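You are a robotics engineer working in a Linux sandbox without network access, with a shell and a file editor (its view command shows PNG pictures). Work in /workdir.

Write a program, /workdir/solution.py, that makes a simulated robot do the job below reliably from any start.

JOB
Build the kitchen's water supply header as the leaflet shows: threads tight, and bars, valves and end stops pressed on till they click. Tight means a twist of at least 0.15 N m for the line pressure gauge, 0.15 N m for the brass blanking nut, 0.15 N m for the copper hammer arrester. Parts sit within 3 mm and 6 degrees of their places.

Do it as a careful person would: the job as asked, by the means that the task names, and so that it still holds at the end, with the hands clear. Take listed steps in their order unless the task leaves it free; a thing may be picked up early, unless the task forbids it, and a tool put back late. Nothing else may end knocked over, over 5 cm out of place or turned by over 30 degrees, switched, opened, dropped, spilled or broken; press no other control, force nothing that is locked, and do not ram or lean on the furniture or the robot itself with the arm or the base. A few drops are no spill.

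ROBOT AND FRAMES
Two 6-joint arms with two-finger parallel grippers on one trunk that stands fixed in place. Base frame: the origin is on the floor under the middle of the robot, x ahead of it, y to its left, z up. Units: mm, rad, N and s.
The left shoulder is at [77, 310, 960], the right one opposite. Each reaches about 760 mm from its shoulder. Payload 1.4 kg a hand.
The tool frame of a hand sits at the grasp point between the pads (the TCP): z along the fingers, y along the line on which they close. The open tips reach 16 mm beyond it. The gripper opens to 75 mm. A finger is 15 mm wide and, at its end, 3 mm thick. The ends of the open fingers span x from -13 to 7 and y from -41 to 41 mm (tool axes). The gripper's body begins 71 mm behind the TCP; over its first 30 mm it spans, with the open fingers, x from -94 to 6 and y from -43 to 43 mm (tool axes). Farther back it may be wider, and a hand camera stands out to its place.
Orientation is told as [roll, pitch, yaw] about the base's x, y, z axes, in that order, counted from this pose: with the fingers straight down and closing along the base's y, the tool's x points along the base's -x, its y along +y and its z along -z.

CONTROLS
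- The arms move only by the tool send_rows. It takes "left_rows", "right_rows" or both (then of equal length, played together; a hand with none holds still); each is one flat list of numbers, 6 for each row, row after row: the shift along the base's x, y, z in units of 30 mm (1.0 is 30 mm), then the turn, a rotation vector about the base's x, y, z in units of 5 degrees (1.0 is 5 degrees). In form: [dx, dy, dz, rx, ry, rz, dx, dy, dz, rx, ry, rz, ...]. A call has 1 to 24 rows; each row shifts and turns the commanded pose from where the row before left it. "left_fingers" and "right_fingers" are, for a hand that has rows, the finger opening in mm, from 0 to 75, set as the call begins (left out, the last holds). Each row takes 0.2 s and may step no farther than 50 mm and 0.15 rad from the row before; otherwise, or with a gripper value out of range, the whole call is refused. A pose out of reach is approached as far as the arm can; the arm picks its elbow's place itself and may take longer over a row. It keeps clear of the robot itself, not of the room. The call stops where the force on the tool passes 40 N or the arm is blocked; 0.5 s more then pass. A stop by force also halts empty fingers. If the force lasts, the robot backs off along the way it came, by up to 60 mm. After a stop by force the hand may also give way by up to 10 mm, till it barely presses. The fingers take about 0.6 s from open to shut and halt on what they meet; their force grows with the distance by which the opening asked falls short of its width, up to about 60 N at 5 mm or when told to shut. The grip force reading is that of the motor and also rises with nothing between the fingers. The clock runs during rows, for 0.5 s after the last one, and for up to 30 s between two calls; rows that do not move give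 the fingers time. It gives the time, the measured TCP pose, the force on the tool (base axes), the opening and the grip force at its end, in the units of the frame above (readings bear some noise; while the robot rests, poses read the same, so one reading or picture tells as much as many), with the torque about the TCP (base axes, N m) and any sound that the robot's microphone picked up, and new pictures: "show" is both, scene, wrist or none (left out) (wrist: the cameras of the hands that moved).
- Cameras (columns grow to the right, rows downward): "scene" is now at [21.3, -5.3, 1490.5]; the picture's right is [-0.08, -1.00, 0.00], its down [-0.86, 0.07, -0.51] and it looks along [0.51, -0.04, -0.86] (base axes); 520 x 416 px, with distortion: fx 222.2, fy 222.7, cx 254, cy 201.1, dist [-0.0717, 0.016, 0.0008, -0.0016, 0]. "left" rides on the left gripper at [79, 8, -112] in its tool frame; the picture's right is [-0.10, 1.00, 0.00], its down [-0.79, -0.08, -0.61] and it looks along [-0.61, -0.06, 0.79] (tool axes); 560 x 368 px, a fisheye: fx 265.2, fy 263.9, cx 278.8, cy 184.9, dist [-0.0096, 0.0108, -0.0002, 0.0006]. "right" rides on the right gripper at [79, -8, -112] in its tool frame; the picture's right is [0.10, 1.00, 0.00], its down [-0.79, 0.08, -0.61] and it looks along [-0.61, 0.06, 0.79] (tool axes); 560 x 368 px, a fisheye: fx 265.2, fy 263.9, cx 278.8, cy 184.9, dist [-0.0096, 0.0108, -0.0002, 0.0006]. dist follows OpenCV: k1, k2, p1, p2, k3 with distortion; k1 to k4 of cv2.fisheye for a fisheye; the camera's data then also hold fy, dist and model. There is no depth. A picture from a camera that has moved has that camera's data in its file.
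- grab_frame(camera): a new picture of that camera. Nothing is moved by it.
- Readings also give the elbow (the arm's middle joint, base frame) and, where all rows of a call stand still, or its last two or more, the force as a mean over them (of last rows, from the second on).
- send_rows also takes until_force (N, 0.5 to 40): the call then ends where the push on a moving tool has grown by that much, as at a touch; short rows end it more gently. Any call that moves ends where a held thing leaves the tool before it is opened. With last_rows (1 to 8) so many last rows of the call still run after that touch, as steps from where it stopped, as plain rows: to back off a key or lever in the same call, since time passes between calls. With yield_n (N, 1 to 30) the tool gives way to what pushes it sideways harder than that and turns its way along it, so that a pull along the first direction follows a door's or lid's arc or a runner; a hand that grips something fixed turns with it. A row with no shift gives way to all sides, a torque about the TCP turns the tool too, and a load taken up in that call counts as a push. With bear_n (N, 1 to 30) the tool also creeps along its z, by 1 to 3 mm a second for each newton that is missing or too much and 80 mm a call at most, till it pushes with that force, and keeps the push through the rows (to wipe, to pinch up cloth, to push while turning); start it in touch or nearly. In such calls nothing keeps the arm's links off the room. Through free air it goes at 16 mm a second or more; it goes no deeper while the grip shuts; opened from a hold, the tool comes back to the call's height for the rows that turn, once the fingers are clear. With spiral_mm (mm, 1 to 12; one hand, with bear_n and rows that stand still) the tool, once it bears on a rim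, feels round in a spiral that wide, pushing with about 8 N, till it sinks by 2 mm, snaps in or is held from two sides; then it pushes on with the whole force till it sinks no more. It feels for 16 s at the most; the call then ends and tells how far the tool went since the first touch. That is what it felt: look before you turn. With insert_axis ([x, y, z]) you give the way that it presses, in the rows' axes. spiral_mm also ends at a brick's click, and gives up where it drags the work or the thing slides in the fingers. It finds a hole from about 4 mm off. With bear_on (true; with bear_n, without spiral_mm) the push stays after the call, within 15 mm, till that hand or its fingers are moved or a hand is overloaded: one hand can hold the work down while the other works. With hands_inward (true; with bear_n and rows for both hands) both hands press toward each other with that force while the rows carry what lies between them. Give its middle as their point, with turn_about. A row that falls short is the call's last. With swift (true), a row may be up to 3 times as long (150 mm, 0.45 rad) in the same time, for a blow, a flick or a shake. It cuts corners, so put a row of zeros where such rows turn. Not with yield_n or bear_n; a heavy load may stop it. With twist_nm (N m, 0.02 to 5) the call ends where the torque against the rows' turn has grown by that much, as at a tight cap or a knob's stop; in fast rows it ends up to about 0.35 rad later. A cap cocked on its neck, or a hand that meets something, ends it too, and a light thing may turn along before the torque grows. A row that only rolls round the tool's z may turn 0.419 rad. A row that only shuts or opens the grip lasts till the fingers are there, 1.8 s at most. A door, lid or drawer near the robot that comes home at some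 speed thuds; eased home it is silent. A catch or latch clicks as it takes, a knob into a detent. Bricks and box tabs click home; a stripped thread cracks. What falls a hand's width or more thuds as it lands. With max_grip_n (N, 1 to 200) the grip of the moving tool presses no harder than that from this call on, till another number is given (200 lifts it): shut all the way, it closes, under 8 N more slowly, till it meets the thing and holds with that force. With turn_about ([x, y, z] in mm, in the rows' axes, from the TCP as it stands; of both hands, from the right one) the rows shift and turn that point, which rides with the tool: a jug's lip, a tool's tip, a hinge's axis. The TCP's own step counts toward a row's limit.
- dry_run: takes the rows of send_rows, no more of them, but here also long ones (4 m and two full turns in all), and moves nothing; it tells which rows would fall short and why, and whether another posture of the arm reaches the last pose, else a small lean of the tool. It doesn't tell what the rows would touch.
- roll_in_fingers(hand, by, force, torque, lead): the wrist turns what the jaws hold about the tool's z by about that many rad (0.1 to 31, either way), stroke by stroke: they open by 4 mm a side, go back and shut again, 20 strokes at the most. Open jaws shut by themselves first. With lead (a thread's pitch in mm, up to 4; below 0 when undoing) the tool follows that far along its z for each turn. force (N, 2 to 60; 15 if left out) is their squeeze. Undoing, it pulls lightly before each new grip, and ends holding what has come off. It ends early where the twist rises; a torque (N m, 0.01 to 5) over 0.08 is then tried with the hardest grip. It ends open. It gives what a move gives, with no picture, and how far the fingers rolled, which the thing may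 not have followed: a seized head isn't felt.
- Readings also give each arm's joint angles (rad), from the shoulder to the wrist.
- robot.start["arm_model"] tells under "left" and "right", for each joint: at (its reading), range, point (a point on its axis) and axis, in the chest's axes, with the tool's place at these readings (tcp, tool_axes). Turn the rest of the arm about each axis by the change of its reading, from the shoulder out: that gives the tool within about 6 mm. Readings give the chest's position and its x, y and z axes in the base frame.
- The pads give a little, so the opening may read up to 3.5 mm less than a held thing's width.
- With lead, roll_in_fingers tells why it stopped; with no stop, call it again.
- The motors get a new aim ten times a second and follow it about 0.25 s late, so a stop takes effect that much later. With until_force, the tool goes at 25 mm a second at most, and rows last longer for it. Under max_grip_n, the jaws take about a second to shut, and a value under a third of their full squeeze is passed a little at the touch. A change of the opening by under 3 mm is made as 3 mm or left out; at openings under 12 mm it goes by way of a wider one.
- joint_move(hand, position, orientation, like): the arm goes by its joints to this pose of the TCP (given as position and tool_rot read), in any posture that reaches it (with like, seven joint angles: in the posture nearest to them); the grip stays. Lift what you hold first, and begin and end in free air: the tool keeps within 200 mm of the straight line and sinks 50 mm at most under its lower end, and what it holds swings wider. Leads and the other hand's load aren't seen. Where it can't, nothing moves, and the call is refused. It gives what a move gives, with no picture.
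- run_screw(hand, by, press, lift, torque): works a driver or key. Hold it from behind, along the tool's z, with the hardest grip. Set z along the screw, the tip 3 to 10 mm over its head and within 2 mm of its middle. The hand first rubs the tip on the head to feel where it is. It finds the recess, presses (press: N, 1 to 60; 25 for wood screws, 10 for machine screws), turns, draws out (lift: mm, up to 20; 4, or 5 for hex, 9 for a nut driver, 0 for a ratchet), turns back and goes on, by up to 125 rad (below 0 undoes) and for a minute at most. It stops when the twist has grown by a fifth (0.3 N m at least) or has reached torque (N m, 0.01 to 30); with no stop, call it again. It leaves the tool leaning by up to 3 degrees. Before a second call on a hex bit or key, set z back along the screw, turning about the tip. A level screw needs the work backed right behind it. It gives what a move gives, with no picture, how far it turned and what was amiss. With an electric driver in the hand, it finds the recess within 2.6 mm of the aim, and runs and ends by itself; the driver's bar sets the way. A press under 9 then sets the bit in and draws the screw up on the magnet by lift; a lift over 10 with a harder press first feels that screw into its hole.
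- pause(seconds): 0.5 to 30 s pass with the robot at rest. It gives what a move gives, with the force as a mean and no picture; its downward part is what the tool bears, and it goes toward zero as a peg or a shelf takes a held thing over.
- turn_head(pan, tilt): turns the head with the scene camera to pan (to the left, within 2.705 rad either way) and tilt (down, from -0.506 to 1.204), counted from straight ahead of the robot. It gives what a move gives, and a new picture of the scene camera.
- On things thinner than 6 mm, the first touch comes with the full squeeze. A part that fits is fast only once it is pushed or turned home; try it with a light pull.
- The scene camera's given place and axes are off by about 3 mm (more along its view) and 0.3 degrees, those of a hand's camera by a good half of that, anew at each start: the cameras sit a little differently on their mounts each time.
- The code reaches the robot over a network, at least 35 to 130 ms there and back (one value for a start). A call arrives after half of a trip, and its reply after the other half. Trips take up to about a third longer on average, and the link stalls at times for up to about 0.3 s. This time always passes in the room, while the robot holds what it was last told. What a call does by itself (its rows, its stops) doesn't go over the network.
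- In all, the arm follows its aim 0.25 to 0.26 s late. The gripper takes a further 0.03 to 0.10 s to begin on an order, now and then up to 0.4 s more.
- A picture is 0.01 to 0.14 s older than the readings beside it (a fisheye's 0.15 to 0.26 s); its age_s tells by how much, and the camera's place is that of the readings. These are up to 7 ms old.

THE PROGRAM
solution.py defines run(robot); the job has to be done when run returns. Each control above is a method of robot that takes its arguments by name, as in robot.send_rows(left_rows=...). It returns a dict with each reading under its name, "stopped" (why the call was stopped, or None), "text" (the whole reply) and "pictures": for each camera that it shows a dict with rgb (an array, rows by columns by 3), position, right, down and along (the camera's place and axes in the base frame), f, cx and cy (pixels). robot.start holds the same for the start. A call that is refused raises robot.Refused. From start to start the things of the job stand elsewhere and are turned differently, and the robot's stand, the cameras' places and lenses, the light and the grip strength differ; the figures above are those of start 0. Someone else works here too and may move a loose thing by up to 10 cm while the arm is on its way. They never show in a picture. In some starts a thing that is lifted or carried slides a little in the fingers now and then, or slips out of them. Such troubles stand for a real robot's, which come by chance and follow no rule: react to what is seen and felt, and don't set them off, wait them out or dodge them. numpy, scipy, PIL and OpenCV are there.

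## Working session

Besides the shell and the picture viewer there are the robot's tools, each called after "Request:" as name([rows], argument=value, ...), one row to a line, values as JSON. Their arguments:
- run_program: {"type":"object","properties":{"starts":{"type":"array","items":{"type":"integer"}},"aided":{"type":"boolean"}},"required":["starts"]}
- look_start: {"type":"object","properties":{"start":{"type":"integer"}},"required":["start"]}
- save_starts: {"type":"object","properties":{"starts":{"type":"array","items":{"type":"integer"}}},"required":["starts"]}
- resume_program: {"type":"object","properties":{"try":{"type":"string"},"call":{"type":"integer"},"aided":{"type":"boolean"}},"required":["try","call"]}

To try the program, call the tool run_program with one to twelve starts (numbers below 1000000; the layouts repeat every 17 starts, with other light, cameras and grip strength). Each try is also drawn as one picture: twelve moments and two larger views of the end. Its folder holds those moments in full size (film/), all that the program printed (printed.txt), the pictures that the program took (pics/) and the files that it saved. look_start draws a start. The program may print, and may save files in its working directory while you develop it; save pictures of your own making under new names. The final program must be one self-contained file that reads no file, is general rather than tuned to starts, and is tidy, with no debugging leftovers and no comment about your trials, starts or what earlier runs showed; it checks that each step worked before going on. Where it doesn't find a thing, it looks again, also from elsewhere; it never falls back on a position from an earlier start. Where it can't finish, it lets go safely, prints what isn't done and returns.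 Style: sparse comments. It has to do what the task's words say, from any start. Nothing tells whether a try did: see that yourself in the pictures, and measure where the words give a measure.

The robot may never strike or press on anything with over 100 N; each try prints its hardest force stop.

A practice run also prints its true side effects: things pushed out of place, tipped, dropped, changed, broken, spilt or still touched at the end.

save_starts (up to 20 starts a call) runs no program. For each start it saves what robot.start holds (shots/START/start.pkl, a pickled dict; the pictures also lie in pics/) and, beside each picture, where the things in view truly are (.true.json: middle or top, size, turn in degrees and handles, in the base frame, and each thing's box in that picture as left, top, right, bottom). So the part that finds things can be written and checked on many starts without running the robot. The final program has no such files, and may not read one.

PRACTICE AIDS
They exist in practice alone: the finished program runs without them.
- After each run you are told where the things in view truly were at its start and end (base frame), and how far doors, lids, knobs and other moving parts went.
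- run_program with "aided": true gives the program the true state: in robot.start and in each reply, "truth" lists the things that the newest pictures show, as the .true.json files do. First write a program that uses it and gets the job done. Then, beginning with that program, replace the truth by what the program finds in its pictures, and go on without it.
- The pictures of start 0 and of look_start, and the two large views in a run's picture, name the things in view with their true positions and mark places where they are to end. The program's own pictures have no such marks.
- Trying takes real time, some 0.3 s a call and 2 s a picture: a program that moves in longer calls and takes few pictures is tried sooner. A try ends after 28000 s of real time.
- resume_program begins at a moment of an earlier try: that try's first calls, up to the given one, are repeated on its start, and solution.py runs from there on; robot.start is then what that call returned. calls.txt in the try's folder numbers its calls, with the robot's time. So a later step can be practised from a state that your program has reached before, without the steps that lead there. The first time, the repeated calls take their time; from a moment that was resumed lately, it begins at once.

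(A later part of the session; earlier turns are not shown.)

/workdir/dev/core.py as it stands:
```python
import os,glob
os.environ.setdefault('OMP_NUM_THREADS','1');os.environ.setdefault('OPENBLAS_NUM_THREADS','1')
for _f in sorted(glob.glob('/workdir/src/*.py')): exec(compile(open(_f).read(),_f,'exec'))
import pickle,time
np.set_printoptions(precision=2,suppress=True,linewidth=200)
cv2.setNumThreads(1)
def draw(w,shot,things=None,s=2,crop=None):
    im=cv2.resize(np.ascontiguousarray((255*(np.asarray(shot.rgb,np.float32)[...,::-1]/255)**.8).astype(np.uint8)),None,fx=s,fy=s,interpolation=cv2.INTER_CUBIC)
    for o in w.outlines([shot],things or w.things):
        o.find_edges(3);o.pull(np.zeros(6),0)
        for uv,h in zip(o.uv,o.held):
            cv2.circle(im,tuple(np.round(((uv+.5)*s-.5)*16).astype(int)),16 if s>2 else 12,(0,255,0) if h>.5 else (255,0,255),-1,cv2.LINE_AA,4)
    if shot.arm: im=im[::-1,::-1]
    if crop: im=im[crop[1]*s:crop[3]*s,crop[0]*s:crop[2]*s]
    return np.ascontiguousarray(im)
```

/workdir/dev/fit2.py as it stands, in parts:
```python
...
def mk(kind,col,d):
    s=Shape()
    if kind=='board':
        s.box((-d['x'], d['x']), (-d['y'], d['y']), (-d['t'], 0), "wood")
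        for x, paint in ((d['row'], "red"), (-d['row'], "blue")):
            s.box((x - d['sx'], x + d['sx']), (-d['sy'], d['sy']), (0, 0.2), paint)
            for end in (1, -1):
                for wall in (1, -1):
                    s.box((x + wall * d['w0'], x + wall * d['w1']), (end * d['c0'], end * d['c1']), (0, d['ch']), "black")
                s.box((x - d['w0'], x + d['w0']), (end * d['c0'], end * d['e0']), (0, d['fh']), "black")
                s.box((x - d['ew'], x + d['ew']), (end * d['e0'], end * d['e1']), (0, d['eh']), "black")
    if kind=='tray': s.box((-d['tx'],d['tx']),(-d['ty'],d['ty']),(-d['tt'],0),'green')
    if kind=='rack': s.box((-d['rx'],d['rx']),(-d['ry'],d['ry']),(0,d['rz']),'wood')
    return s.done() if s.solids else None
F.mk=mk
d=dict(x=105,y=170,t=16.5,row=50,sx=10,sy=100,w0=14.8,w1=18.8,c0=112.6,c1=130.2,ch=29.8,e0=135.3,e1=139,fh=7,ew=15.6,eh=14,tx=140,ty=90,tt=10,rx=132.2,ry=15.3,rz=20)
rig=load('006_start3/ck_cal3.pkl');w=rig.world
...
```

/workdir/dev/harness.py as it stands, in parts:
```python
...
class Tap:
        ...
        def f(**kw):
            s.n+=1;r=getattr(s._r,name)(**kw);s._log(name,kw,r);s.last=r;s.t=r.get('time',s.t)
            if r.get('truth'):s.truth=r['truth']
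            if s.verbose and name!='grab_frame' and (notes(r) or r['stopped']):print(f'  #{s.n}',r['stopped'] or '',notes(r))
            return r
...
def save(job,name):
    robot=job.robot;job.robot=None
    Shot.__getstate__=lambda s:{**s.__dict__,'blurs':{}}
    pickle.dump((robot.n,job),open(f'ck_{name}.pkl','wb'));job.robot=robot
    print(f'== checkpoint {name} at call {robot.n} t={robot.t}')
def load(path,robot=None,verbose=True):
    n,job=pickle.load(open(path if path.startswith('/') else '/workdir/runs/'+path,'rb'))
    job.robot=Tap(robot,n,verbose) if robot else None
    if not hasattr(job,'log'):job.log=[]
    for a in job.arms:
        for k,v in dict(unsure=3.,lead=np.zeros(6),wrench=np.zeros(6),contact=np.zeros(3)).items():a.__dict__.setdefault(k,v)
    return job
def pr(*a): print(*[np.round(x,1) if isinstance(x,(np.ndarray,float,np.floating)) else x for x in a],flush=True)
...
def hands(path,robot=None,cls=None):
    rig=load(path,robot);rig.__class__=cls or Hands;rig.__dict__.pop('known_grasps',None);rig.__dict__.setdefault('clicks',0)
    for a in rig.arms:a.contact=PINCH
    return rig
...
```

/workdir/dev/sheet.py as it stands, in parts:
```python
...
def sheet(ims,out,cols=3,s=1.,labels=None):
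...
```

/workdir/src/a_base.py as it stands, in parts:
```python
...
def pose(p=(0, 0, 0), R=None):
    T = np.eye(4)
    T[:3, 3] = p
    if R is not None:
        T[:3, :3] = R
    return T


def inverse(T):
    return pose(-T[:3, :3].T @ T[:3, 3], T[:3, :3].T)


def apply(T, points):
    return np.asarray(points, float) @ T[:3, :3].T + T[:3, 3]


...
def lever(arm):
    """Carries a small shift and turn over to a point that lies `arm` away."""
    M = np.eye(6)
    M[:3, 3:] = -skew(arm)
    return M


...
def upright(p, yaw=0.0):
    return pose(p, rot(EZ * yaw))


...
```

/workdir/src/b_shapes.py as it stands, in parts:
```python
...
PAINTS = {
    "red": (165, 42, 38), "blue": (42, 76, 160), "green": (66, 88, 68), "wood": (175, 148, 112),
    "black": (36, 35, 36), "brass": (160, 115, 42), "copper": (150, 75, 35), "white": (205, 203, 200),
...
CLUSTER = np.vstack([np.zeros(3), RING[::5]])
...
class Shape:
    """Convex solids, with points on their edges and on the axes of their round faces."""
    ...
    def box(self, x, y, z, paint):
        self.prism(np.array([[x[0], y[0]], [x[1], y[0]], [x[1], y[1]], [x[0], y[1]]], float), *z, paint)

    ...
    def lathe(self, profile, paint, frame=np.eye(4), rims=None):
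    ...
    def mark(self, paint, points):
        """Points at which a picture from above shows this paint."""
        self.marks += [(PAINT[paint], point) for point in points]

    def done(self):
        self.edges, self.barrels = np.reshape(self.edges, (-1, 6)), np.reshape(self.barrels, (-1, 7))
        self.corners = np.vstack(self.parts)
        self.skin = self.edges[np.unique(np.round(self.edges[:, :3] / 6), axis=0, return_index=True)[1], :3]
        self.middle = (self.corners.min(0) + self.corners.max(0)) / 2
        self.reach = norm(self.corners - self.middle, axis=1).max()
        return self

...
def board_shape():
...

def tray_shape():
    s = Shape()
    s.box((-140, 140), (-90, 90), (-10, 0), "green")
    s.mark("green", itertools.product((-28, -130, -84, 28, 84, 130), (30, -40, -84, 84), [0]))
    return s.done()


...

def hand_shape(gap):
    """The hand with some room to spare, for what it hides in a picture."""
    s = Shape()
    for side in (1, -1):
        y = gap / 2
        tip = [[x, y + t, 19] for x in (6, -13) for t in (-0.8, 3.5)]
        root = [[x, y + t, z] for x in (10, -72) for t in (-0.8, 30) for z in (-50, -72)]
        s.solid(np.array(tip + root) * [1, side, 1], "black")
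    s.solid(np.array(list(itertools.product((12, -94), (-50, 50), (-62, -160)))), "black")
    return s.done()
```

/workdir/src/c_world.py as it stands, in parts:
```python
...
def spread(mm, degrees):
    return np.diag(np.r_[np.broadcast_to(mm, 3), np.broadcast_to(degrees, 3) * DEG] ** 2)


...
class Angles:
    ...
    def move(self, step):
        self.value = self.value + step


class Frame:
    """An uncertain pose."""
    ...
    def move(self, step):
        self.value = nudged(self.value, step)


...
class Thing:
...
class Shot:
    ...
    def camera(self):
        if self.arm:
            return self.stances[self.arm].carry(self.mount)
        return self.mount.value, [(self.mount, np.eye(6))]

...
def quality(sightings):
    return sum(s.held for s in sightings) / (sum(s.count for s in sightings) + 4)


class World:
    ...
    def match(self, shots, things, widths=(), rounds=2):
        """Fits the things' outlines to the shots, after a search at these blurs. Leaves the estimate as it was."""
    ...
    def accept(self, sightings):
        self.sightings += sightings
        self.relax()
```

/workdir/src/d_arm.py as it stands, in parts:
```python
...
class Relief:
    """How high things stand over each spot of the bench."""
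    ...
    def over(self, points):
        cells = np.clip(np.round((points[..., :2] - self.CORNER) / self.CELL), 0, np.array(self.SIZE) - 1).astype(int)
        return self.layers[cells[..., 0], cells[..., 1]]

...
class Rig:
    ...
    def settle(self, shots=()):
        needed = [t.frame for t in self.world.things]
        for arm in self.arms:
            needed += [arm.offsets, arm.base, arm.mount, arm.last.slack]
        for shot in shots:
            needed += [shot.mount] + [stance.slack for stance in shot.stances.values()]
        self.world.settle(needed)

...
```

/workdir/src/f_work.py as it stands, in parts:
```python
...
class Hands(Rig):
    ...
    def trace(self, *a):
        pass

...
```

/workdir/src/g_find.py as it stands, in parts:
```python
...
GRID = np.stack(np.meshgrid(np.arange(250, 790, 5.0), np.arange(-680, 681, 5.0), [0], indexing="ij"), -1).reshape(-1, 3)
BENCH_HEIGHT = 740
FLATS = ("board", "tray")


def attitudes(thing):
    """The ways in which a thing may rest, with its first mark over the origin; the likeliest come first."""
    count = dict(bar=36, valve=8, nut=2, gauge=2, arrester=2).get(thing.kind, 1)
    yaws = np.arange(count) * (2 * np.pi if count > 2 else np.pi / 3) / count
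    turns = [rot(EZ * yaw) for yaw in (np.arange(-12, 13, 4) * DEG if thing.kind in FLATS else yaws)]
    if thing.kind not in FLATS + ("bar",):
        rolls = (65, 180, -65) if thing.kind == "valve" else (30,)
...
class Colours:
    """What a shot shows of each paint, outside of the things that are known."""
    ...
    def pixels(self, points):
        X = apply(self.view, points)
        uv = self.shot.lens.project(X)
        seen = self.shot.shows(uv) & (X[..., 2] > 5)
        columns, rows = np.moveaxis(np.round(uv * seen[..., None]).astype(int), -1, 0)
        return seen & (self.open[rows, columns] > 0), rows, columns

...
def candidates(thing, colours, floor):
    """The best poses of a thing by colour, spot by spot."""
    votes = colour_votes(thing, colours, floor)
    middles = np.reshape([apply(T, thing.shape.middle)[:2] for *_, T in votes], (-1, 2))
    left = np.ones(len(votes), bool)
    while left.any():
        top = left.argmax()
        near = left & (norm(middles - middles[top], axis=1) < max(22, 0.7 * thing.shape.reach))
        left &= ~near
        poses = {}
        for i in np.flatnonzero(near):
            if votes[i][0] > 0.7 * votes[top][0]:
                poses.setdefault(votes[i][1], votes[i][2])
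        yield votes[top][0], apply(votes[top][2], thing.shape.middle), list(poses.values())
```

View /workdir/v/a.png

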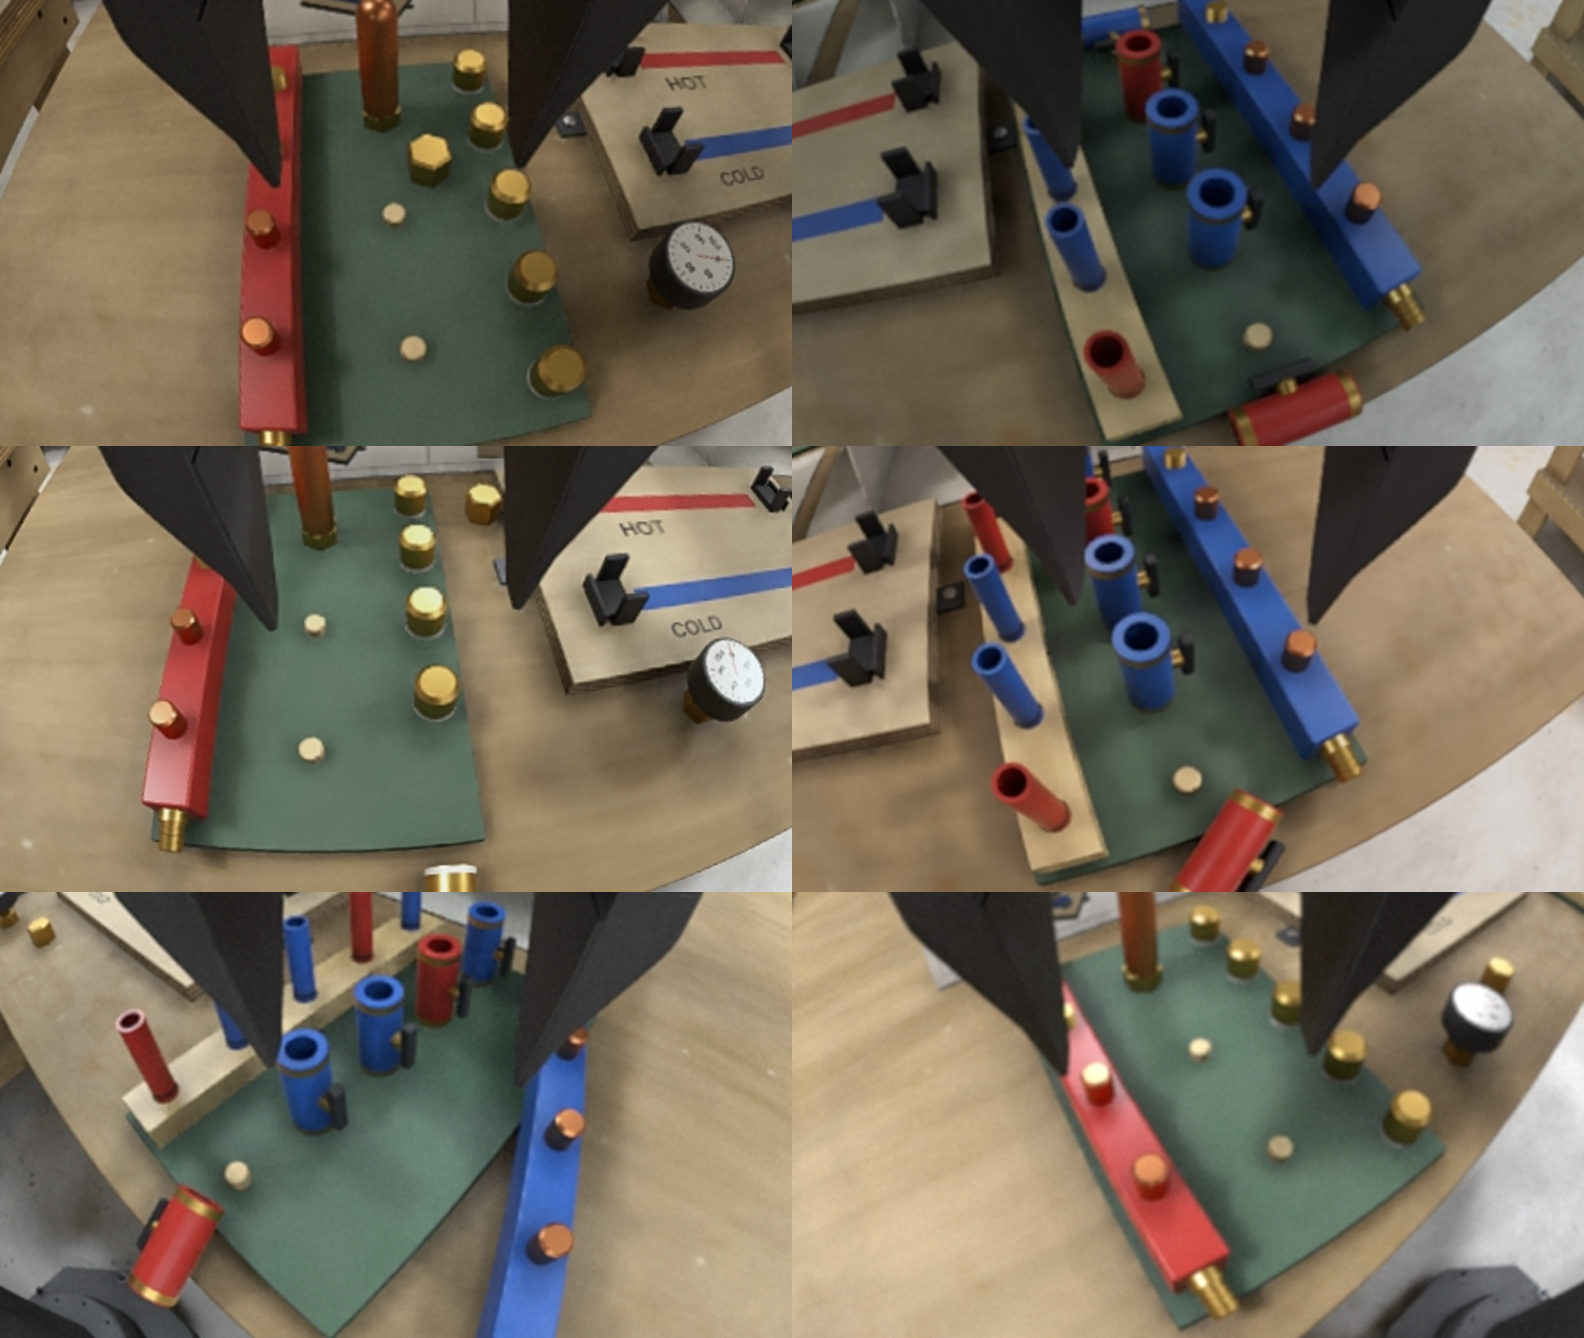

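```bash
cd /workdir; python3 - <<'E'
p='/workdir/src/b_shapes.py';s=open(p).read()
a=s.index('def tray_shape');b=s.index('def hand_shape')
s=s[:a]+'''def tray_shape(racked):
    s = Shape()
    s.box((-140, 140), (-90, 90), (-10, 0), "green")
    if racked:
        s.box((-132.2, 132.2), (53.3, 83.9), (0, 20), "wood")
    for x in np.linspace(-112, 112, 5) if racked else (-84, 0, 84):
        s.lathe([(0, 5.5), (7, 5.5)], "wood", pose([x, 2 if racked else -2, 0]), rims=(1,))
    s.mark("green", itertools.product((-28, -130, -84, 28, 84, 130), (30, -30, -45), [0]))
    return s.done()


'''+s[b:]
s=s.replace('''def hand_shape''','''SHAPES = dict(bar=bar_shape, valve=valve_shape, pipe=pipe_shape, stop=stop_shape, nut=nut_shape,
              gauge=gauge_shape, arrester=arrester_shape)


def hand_shape''')
s=s.replace('"green": (66, 88, 68)','"green": (62, 80, 62)')
open(p,'w').write(s)
p='/workdir/src/g_find.py';s=open(p).read()
s+='''

def merit(sightings):
    return sum(s.held - 0.3 * s.count for s in sightings)


def new_thing(kind, colour=""):
    return Thing(kind, colour, SHAPES[kind](colour) if colour else SHAPES[kind]())


class Finder(Hands):
    def floor(self):
        """The grid of spots, each at the height of the bench, tray or board there."""
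        slabs = [apply(t.T, t.shape.parts[0]) for t in self.world.things if t.kind in FLATS]
        return GRID + Relief(slabs, BENCH_HEIGHT, np.inf).over(GRID)[:, :1] * EZ

    def fit(self, thing, poses, shots):
        """Fits a thing's outline from each of these poses; gives the best frame with its sightings."""
        fits = []
        for T in poses:
            if thing.kind in FLATS:
                doubt = spread([12, 12, 0.7], [0.05, 0.05, 3])
            elif abs(T[2, 2]) > 0.99 and thing.kind != "bar":
                doubt = spread([3, 3, 0.5], [0.3, 0.3, 15])
            else:
                arm = lever(-T[:3, :3] @ thing.shape.middle)
                doubt = arm @ spread([4, 4, 3], 5 if thing.kind == "bar" else 12) @ arm.T
            thing.frame = self.world.add(Frame(T), doubt)
            fits.append((thing.frame, self.world.match(shots, [thing], (3, 1.5))))
        return max(fits, key=lambda fit: merit(fit[1]))
'''
open(p,'w').write(s)
E
cat > dev/t4.py <<'E'
from harness import *
from sheet import sheet
n=int(sys.argv[1])
rig=hands(f'021_start{n}/ck_cal.pkl',None,Finder);w=rig.world;shots=rig.shots
for shot in shots[1:]:
    w.sightings+=[]
def nearest(colours,p,k=4):
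    ok=[c for c in colours if c.shot.arm and c.pixels(p+CLUSTER*10)[0].mean()>.7]
    return [c.shot for c in sorted(ok,key=lambda c:norm(apply(c.view,p)))[:k]]
T0=time.time()
for kind,col,cnt in (('tray',0,1),('tray',1,1),('bar','red',1),('bar','blue',1),('arrester','',1),('valve','red',2),('valve','blue',3),('pipe','red',2),('pipe','blue',3),('gauge','',1),('stop','',5),('nut','',1)):
    t0=time.time();mk=lambda:Thing('tray','',tray_shape(col)) if kind=='tray' else new_thing(kind,col)
    colours=[Colours(s,w) for s in shots];t=mk()
    for sc,p,poses in itertools.islice(candidates(t,colours,rig.floor() if kind!='tray' else GRID+EZ*750-EZ*10),cnt+2):
        t=mk();V=nearest(colours,p)+[shots[0]]*(kind=='tray')
        if not V:pr(t.name,round(sc*100),p,'no views');continue
        poses=poses[:8];f,S=rig.fit(t,poses,V);t.frame=f;q=quality(S)
        T=V[0].camera()[0]@S[0].T if S else poses[0];ex=''
        if S:T=S[0].shot.camera()[0]@S[0].T
        if kind in('nut','stop'):
            r=new_thing('nut' if kind=='stop' else 'stop');f2,S2=rig.fit(r,poses,V);ex=f'rival {merit(S2):.0f} {quality(S2):.2f}'
            if merit(S2)>merit(S):q=-q
        pr(t.name,round(sc*100),T[:3,3],'up',T[:3,2],len(poses),len(V),'q',round(q*100),'m',round(merit(S)),ex,round(time.time()-t0,1));t0=time.time()
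        if q>.45 and cnt:
            cnt-=1;w.things.append(t);w.accept(S)
            w.accept([s for s in w.match([x for x in shots if x not in V],[t]) if s.held>.35*s.count])
        rig.settle(shots)
        if not cnt:break
print(time.time()-T0)
sheet([draw(w,shots[k],crop=(60,120,500,368)) for k in (8,19,6,20)],'/workdir/v/a.png',2,.9)
rig.robot=type('R',(),dict(n=45,t=0))();save(rig,f'found{n}')
E
cd dev; python3 t4.py 29
```

```text
tray 63 [516.8 329.3 751.3] up [ 0. -0.  1.] 7 5 q 52 m 149  7.1
tray 65 [514.5 324.  751.8] up [-0.  0.  1.] 7 5 q 26 m -29  6.7
tray 43 [433.8 321.7 750.3] up [-0.  0.  1.] 5 5 q 15 m -99  3.5
tray 40 [ 516.5 -288.7  753.4] up [-0.  0.  1.] 7 5 q 34 m 46  6.9
red bar 86 [526.3 393.4 746.9] up [-0.  0.  1.] 5 4 q 59 m 156  6.0
blue bar 73 [ 533.  -361.   749.6] up [0. 0. 1.] 8 4 q 63 m 284  7.8
arrester 94 [604.8 323.6 750. ] up [-0.  0.  1.] 3 4 q 76 m 157  1.3
red valve 84 [ 580.7 -283.4  749.1] up [0. 0. 1.] 8 4 q 60 m 148  2.7
red valve 73 [ 366.8 -324.5  747.8] up [ 0.  1. -0.] 8 4 q 51 m 80  2.6
blue valve 84 [ 467.8 -290.2  744.5] up [-0. -0.  1.] 8 3 q 67 m 111  2.5
blue valve 84 [ 523.7 -287.4  743. ] up [-0. -0.  1.] 8 4 q 70 m 189  1.6
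blue valve 79 [ 659.4 -308.5  756.1] up [0. 1. 0.] 8 4 q 56 m 116  3.0
red pipe 70 [ 575.2 -218.6  742.7] up [ 0. -0.  1.] 2 4 q 48 m 60  1.2
red pipe 69 [ 408.5 -228.9  816.3] up [ 0.  0. -1.] 2 4 q 51 m 75  0.7
blue pipe 63 [ 465.  -225.6  816. ] up [-0.  0. -1.] 2 4 q 52 m 74  1.4
blue pipe 62 [ 633.1 -215.2  742. ] up [ 0. -0.  1.] 2 3 q 54 m 69  0.5
blue pipe 61 [ 520.8 -222.1  742.1] up [-0. -0.  1.] 2 3 q 53 m 68  0.5
gauge 78 [450.5 153.3 734. ] up [-0. -0.  1.] 5 4 q 73 m 108  2.5
stop 94 [644.9 263.6 759.9] up [-0.7 -0.8 -0. ] 8 4 q 37 m 19 rival 16 0.36 4.7
stop 94 [593.2 255.  759. ] up [-1.  -0.3  0. ] 8 4 q 39 m 25 rival 24 0.39 3.6
stop 93 [523.  248.9 773.6] up [ 0.  0. -1.] 8 4 q 41 m 31 rival 18 0.36 3.6
stop 93 [541.3 290.6 761.1] up [ 1.   0.2 -0. ] 8 4 q -37 m 22 rival 33 0.42 3.5
stop 91 [457.8 241.6 755. ] up [0.9 0.5 0. ] 8 4 q -37 m 19 rival 19 0.37 3.3
stop 90 [416.9 232.4 758.3] up [-0.3  0.9  0. ] 8 4 q 40 m 24 rival 20 0.38 3.4
stop 68 [579.1 251.  773.9] up [ 0.  0. -1.] 8 4 q 39 m 21 rival 9 0.34 3.6
nut 94 [635.7 251.9 748.7] up [0. 0. 1.] 8 4 q -37 m 22 rival 111 0.71 4.3
nut 93 [510.9 250.  760. ] up [ 1.  -0.1 -0. ] 8 4 q -35 m 15 rival 89 0.64 2.8
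nut 93 [555.9 294.  746.7] up [-0.  0.  1.] 8 4 q 61 m 86 rival 26 0.39 2.6
95.46413373947144
== checkpoint found29 at call 45 t=0
```

```bash
cd /workdir; python3 - <<'E'
p='/workdir/src/g_find.py';s=open(p).read()
s=s[:s.index('def merit')]
s=s.replace('''FLATS = ("board", "tray")
''','''FLATS = ("board", "tray")
SLOTS = list(zip(np.linspace(-111.5, 112.5, 5), ("red", "blue", "blue", "red", "blue")))
TRAY_SEATS = (
    [("bar", "red", upright([10.7, 70, 0])), ("arrester", "", upright([84.5, -2, 0]))]
    + [("stop", "", upright([x, -72.2, 0])) for x, _ in SLOTS],
    [("bar", "blue", upright([10.7, -70, 0]))]
    + [("valve", colour, upright([x, 2, 0], -np.pi / 2)) for x, colour in SLOTS]
    + [("pipe", colour, upright([x, 68, 0])) for x, colour in SLOTS])
''')
s=s.replace("yield votes[top][0], apply(votes[top][2], thing.shape.middle), list(poses.values())","yield apply(votes[top][2], thing.shape.middle), list(poses.values())")
s+='''def merit(sightings):
    return sum(s.held - 0.3 * s.count for s in sightings)


def convincing(sightings):
    return [s for s in sightings if s.held > 0.35 * s.count]


def new_thing(kind, colour="", frame=None):
    return Thing(kind, colour, SHAPES[kind](colour) if colour else SHAPES[kind](), frame)


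class Finder(Hands):
    def floor(self):
        """The grid of spots, each at the height of the bench, tray or board there."""
        slabs = [apply(t.T, t.shape.parts[0]) for t in self.world.things if t.kind in FLATS]
        return GRID + Relief(slabs, BENCH_HEIGHT, np.inf).over(GRID)[:, :1] * EZ

    def find_flat(self, shot, kind, shape, seats=()):
        """Finds the board or a tray in an overview; a tray comes with the parts that it should hold."""
        world, fits = self.world, []
        spots = candidates(Thing(kind, "", shape), [Colours(shot, world)], GRID + EZ * BENCH_HEIGHT)
        for _, (T, *_) in itertools.islice(spots, 3):
            things = [Thing(kind, "", shape, world.add(Frame(T), spread([12, 12, 0.7], [0.05, 0.05, 3])))]
            for part, colour, seat in seats:
                link = things[0].frame, lever(T[:3, :3] @ seat[:3, 3])
                doubt = spread([0.8, 0.8, 0.3], [0.1, 0.1, 0.3 if part == "bar" else 15])
                things.append(new_thing(part, colour, world.add(Frame(T @ seat), doubt, [link])))
            fits.append((things, world.match([shot], things, (3, 1.5))))
        things, sightings = max(fits, key=lambda fit: merit(fit[1]), default=((), ()))
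        self.trace("flat", things[0], [round(quality(f[1]) * 100) for f in fits])
        if quality(sightings) > 0.35:
            world.things += things
            world.accept(convincing(sightings))
        self.settle([shot])
        return quality(sightings) > 0.35

    def learn(self, shot):
        self.world.accept(convincing(self.world.match([shot], self.world.things, (6, 3, 1.5))))

    def review(self, shots):
        """Fits everything to all these shots anew, and drops the parts that they don't show."""
        world = self.world
        found = [s for shot in shots for s in world.match([shot], world.things)]
        for thing in world.things[:]:
            q = quality([s for s in found if s.thing is thing and s.shot.arm])
            self.trace("review", thing, round(q * 100))
            if thing.kind not in FLATS and q < 0.42:
                world.things.remove(thing)
        world.sightings = []
        world.accept([s for s in convincing(found) if s.thing in world.things])
        self.settle(shots)
'''
open(p,'w').write(s)
E
cat > dev/t4.py <<'E'
from harness import *
from sheet import sheet
import json
def build(n):
    rig=hands(f'021_start{n}/ck_cal.pkl',None,Finder);w=rig.world;shots=rig.shots
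    rig.robot=type('R',(),dict(n=45,t=0))();out=[]
    Finder.trace=lambda s,tag,t,*a:out.append(f'{t.name[:1]}{t.kind[:2]}{a[0]}')
    T0=time.time();w.things[0].shape=board_shape();w.sightings=w.sightings[:1]
    # keep the unknowns of all shots
    settle=rig.settle;rig.settle=lambda sh=():settle(shots)
    for u,p in zip(w.unknowns,w.away.reshape(-1,6)):u.move(-p)
    w.away*=0;w.sightings=[];w.things=[];w.covariance=None
    rig.find_flat(shots[0],'board',board_shape())
    for k in (0,1):rig.find_flat(shots[0],'tray',tray_shape(k),TRAY_SEATS[k])
    t1=time.time()
    for s in shots[1:]:rig.learn(s)
    t2=time.time();rig.review(shots);del rig.settle
    print(n,*out,round(t1-T0),round(t2-t1),round(time.time()-t2))
    tr=json.load(open(f'/workdir/shots/{n%17}/pics/000_scene.true.json'))['things'];E=[]
    for t in w.things:
        c=apply(t.T,t.shape.middle);d=[c-x['centre'] for x in tr if t.kind in x['name']]
        if d and min(map(norm,d))<20:E.append(min(d,key=norm))
    E=np.array(E);pr('err mean',E.mean(0),'sd',E.std(0),'max',abs(E).max(0),'board',w.things[0].p,[t.p.round(1) for t in w.things if t.kind=='tray'])
    save(rig,f'rev{n}');return rig
if __name__=='__main__':
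    for n in sys.argv[1:]:build(int(n))
E
cd dev; (python3 t4.py 29 23 27 > /tmp/a.txt 2>&1 &  python3 t4.py 31 26; wait; cat /tmp/a.txt)
```

```text
31 bbo[68, 22] ttr[63, 37, 35] ttr[19, 57, 16] bbo70 ttr70 rba67 aar71 sst3 sst67 sst67 sst68 sst68 ttr57 bba66 rva8 bva70 bva68 rva71 bva73 rpi61 bpi63 bpi61 rpi62 bpi65 3 16 4
err mean [ 2.6 -0.6 -0.1] sd [0.4 0.3 0.3] max [3.5 1.1 0.4] board [590.9  49.2 757.7] [array([548. , 373.4, 750.1]), array([ 528.4, -249.3,  749.7])]
== checkpoint rev31 at call 45 t=0
26 bbo[70, 18, 14] ttr[67, 39, 42] ttr[20, 67, 16] bbo69 ttr68 rba64 aar69 sst65 sst65 sst65 sst66 sst8 ttr62 bba64 rva71 bva68 bva66 rva61 bva68 rpi58 bpi63 bpi60 rpi59 bpi63 4 15 4
err mean [-2.7  0.9 -0.3] sd [2.2 0.6 0.3] max [6.1 1.9 0.7] board [584.2  51.2 757.5] [array([514.8, 343.6, 749.9]), array([ 512.5, -269.7,  749.5])]
== checkpoint rev26 at call 45 t=0
29 bbo[72, 20, 10] ttr[72, 34, 39] ttr[18, 61, 13] bbo69 ttr67 rba66 aar66 sst63 sst63 sst65 sst65 sst68 ttr52 bba65 rva8 bva71 bva71 rva72 bva15 rpi60 bpi65 bpi61 rpi65 bpi62 4 16 4
err mean [-2.2  0.  -0.3] sd [0.6 0.4 0.3] max [3.  0.8 0.7] board [585.9  -0.2 757.5] [array([514. , 323.9, 750. ]), array([ 513.8, -286.9,  749.8])]
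== checkpoint rev29 at call 45 t=0
23 bbo[69, 13] ttr[30, 68, 24] ttr[17, 56, 16] bbo68 ttr63 rba63 aar65 sst56 sst61 sst61 sst58 sst60 ttr49 bba13 rva7 bva63 bva64 rva66 bva68 rpi53 bpi57 bpi60 rpi62 bpi67 4 12 3
err mean [-0.6 -4.8 -0.4] sd [1.3 0.6 0.3] max [1.9 6.2 0.9] board [587.9  -5.5 757.6] [array([518.6, 331.8, 750.2]), array([ 516.5, -331.8,  749.7])]
== checkpoint rev23 at call 45 t=0
27 bbo[73, 15, 11] ttr[69, 36, 30] ttr[16, 71, 13] bbo70 ttr62 rba63 aar69 sst61 sst66 sst64 sst63 sst66 ttr59 bba63 rva72 bva68 bva70 rva64 bva63 rpi57 bpi61 bpi61 rpi61 bpi65 3 11 3
err mean [-0.8 -1.6 -0.4] sd [1.1 0.3 0.2] max [2.3 2.1 0.7] board [536.7  48.  757.5] [array([484.6, 360.4, 749.8]), array([ 480.2, -302.2,  749.6])]
== checkpoint rev27 at call 45 t=0
```

```bash
cd /workdir/dev; python3 - <<'E'
s=open('fit2.py').read()
a=s.index("    if kind=='tray'");b=s.index("    return s.done()")
s=s[:a]+'''    if kind=='tray':
        s.box((-d['tx'],d['tx']),(-d['ty'],d['ty']),(-d['tt'],0),'green');r=col=='r'
        if r:s.box((-d['rx'],d['rx']),(d['r0'],d['r1']),(0,d['rz']),'wood')
        for x in np.linspace(-112,112,5) if r else (-84,0,84):s.lathe([(0,d['pr']),(d['ph'],d['pr'])],'wood',pose([x,d['py'] if r else d['ly'],0]),rims=(1,))
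'''+s[b:]
s=s[:s.index("d=dict")]+'''d0=dict(x=105,y=170,t=16.5,row=50,sx=10,sy=100,w0=14.8,w1=18.8,c0=112.6,c1=130.2,ch=29.8,e0=135.3,e1=139,fh=7,ew=15.6,eh=14,tx=140,ty=90,tt=10,rx=132.2,r0=53.3,r1=83.9,rz=20,pr=5.5,ph=7,py=2,ly=-2)
for n in sys.argv[1:]:
    d=dict(d0);rig=load(f'/workdir/dev/ck_rev{n}.pkl');w=rig.world
    for t in w.things:
        if t.kind=='tray':t.colour='r' if t.p[1]<0 else 'l';t.name=t.colour+'tray'
    w.info=w.info*.02+1e-6*np.eye(len(w.info));w.sightings=[];w.covariance=None
    for i in range(4):s=F.fit(w,rig.shots,d,('row',))
    print(' '.join(f'{k}={d[k]:.1f}' for k in s))
    for t in w.things:
        ref=[x for x in w.things if x.kind=='tray' and x.p[1]*t.p[1]>0]
        if t.kind not in FLATS:print(t.kind[:2],apply(inverse(ref[0].T),t.p).round(1),end=' ')
    print()
sheet([draw(w,rig.shots[i],s=3,crop=(110,150,400,368)) for i in (4,8,14,19)],'/workdir/v/a.png',2)
'''
open('fit2.py','w').write(s)
E
(python3 fit2.py 27 26 > /tmp/a.txt 2>&1 & sleep 20; python3 fit2.py 29 31; wait; cat /tmp/a.txt)
```

```text
x=104.2 y=170.4 t=13.9 sx=9.8 sy=100.0 w0=14.7 w1=18.9 c0=112.6 c1=130.0 ch=29.3 e0=136.8 e1=139.6 fh=7.1 ew=18.1 eh=12.0 tx=140.6 ty=90.1 tt=8.9 rx=135.1 r0=51.0 r1=84.8 rz=19.0 pr=6.0 ph=8.9 py=1.6 ly=-2.0
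ba [10.  70.   0.3] ar [84.4 -2.3  0.4] st [-111.8  -71.8    0.1] st [-55.7 -71.8   0.1] st [  0.4 -71.9   0.4] st [ 56.5 -72.3   0.6] st [112.8 -72.2   0.5] ba [ 10.4 -70.6   1. ] va [-55.9   2.1   0.5] va [0.7 2.  0.4] va [56.5  2.   0.6] pi [-112.5   67.    -0.3] pi [-56.4  68.    0.1] pi [-0.2 68.   0.1] pi [56.  68.4  0.4] pi [111.6  68.    0.1] 
x=103.9 y=170.0 t=16.4 sx=9.8 sy=100.0 w0=14.8 w1=18.9 c0=112.6 c1=130.0 ch=29.4 e0=136.8 e1=139.5 fh=7.1 ew=18.2 eh=12.2 tx=140.1 ty=89.8 tt=8.9 rx=134.8 r0=51.4 r1=84.7 rz=19.1 pr=6.2 ph=9.5 py=1.7 ly=-2.1
ba [ 9.9 70.   0.8] ar [84.4 -1.9  0.5] st [-56.  -71.9   0.7] st [  0.2 -71.9   0.8] st [ 56.4 -71.9   0.7] st [112.5 -72.1   0.8] ba [ 10.4 -70.2   0.9] va [-55.6   2.    0.4] va [0.5 2.2 0.3] va [56.6  2.3  0.4] va [112.7   2.3   0.2] pi [-112.3   67.4    0.3] pi [-56.1  68.    0.2] pi [-0.2 68.   0.1] pi [56.  68.4  0.2] pi [111.8  68.1  -0.2] 
x=104.0 y=170.2 t=13.5 sx=9.7 sy=99.8 w0=14.8 w1=18.8 c0=112.6 c1=129.8 ch=29.3 e0=137.1 e1=139.3 fh=7.1 ew=18.3 eh=12.3 tx=140.1 ty=89.8 tt=9.2 rx=134.4 r0=51.2 r1=85.4 rz=18.5 pr=6.1 ph=9.4 py=2.0 ly=-1.9
ba [10.  70.1  0.4] ar [84.4 -2.1  0.5] st [-111.5  -71.9    0.6] st [-55.8 -71.8   0.5] st [  0.4 -72.    0.7] st [ 56.4 -71.8   0.6] st [112.4 -72.    0.5] ba [ 10.5 -70.1   1.6] va [-111.6    2.6    1.1] va [-55.2   2.3   0.7] va [1.1 2.1 0.4] va [56.6  2.3  0.2] va [112.7   2.1   0. ] pi [-112.4   67.5    0.1] pi [-56.5  68.4  -0. ] pi [-0.1 68.3 -0.3] pi [56.2 68.3 -0.3] pi [111.6  68.4  -0.6] 
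x=104.0 y=170.4 t=14.1 sx=9.7 sy=100.0 w0=14.9 w1=18.9 c0=112.7 c1=129.9 ch=29.4 e0=136.8 e1=139.5 fh=7.0 ew=18.2 eh=12.1 tx=140.2 ty=89.8 tt=9.2 rx=135.0 r0=51.0 r1=84.6 rz=18.8 pr=6.1 ph=9.7 py=2.0 ly=-2.4
ba [ 9.9 69.8  1. ] ar [84.3 -2.4  0.5] st [-111.9  -71.9    0.8] st [-56.  -71.9   0.7] st [  0.2 -71.9   0.7] st [ 56.3 -72.    0.6] ba [ 10.3 -70.5   1.2] va [-111.6    1.8    0.5] va [-55.7   1.7   0.6] va [0.7 1.8 0.5] va [56.5  1.9  0.4] va [112.7   2.3   0.3] pi [-111.7   67.7    0.1] pi [-56.1  67.7   0.1] pi [-0.2 67.6 -0.1] pi [55.8 67.6 -0.5] pi [111.6  68.   -0.1] 
```

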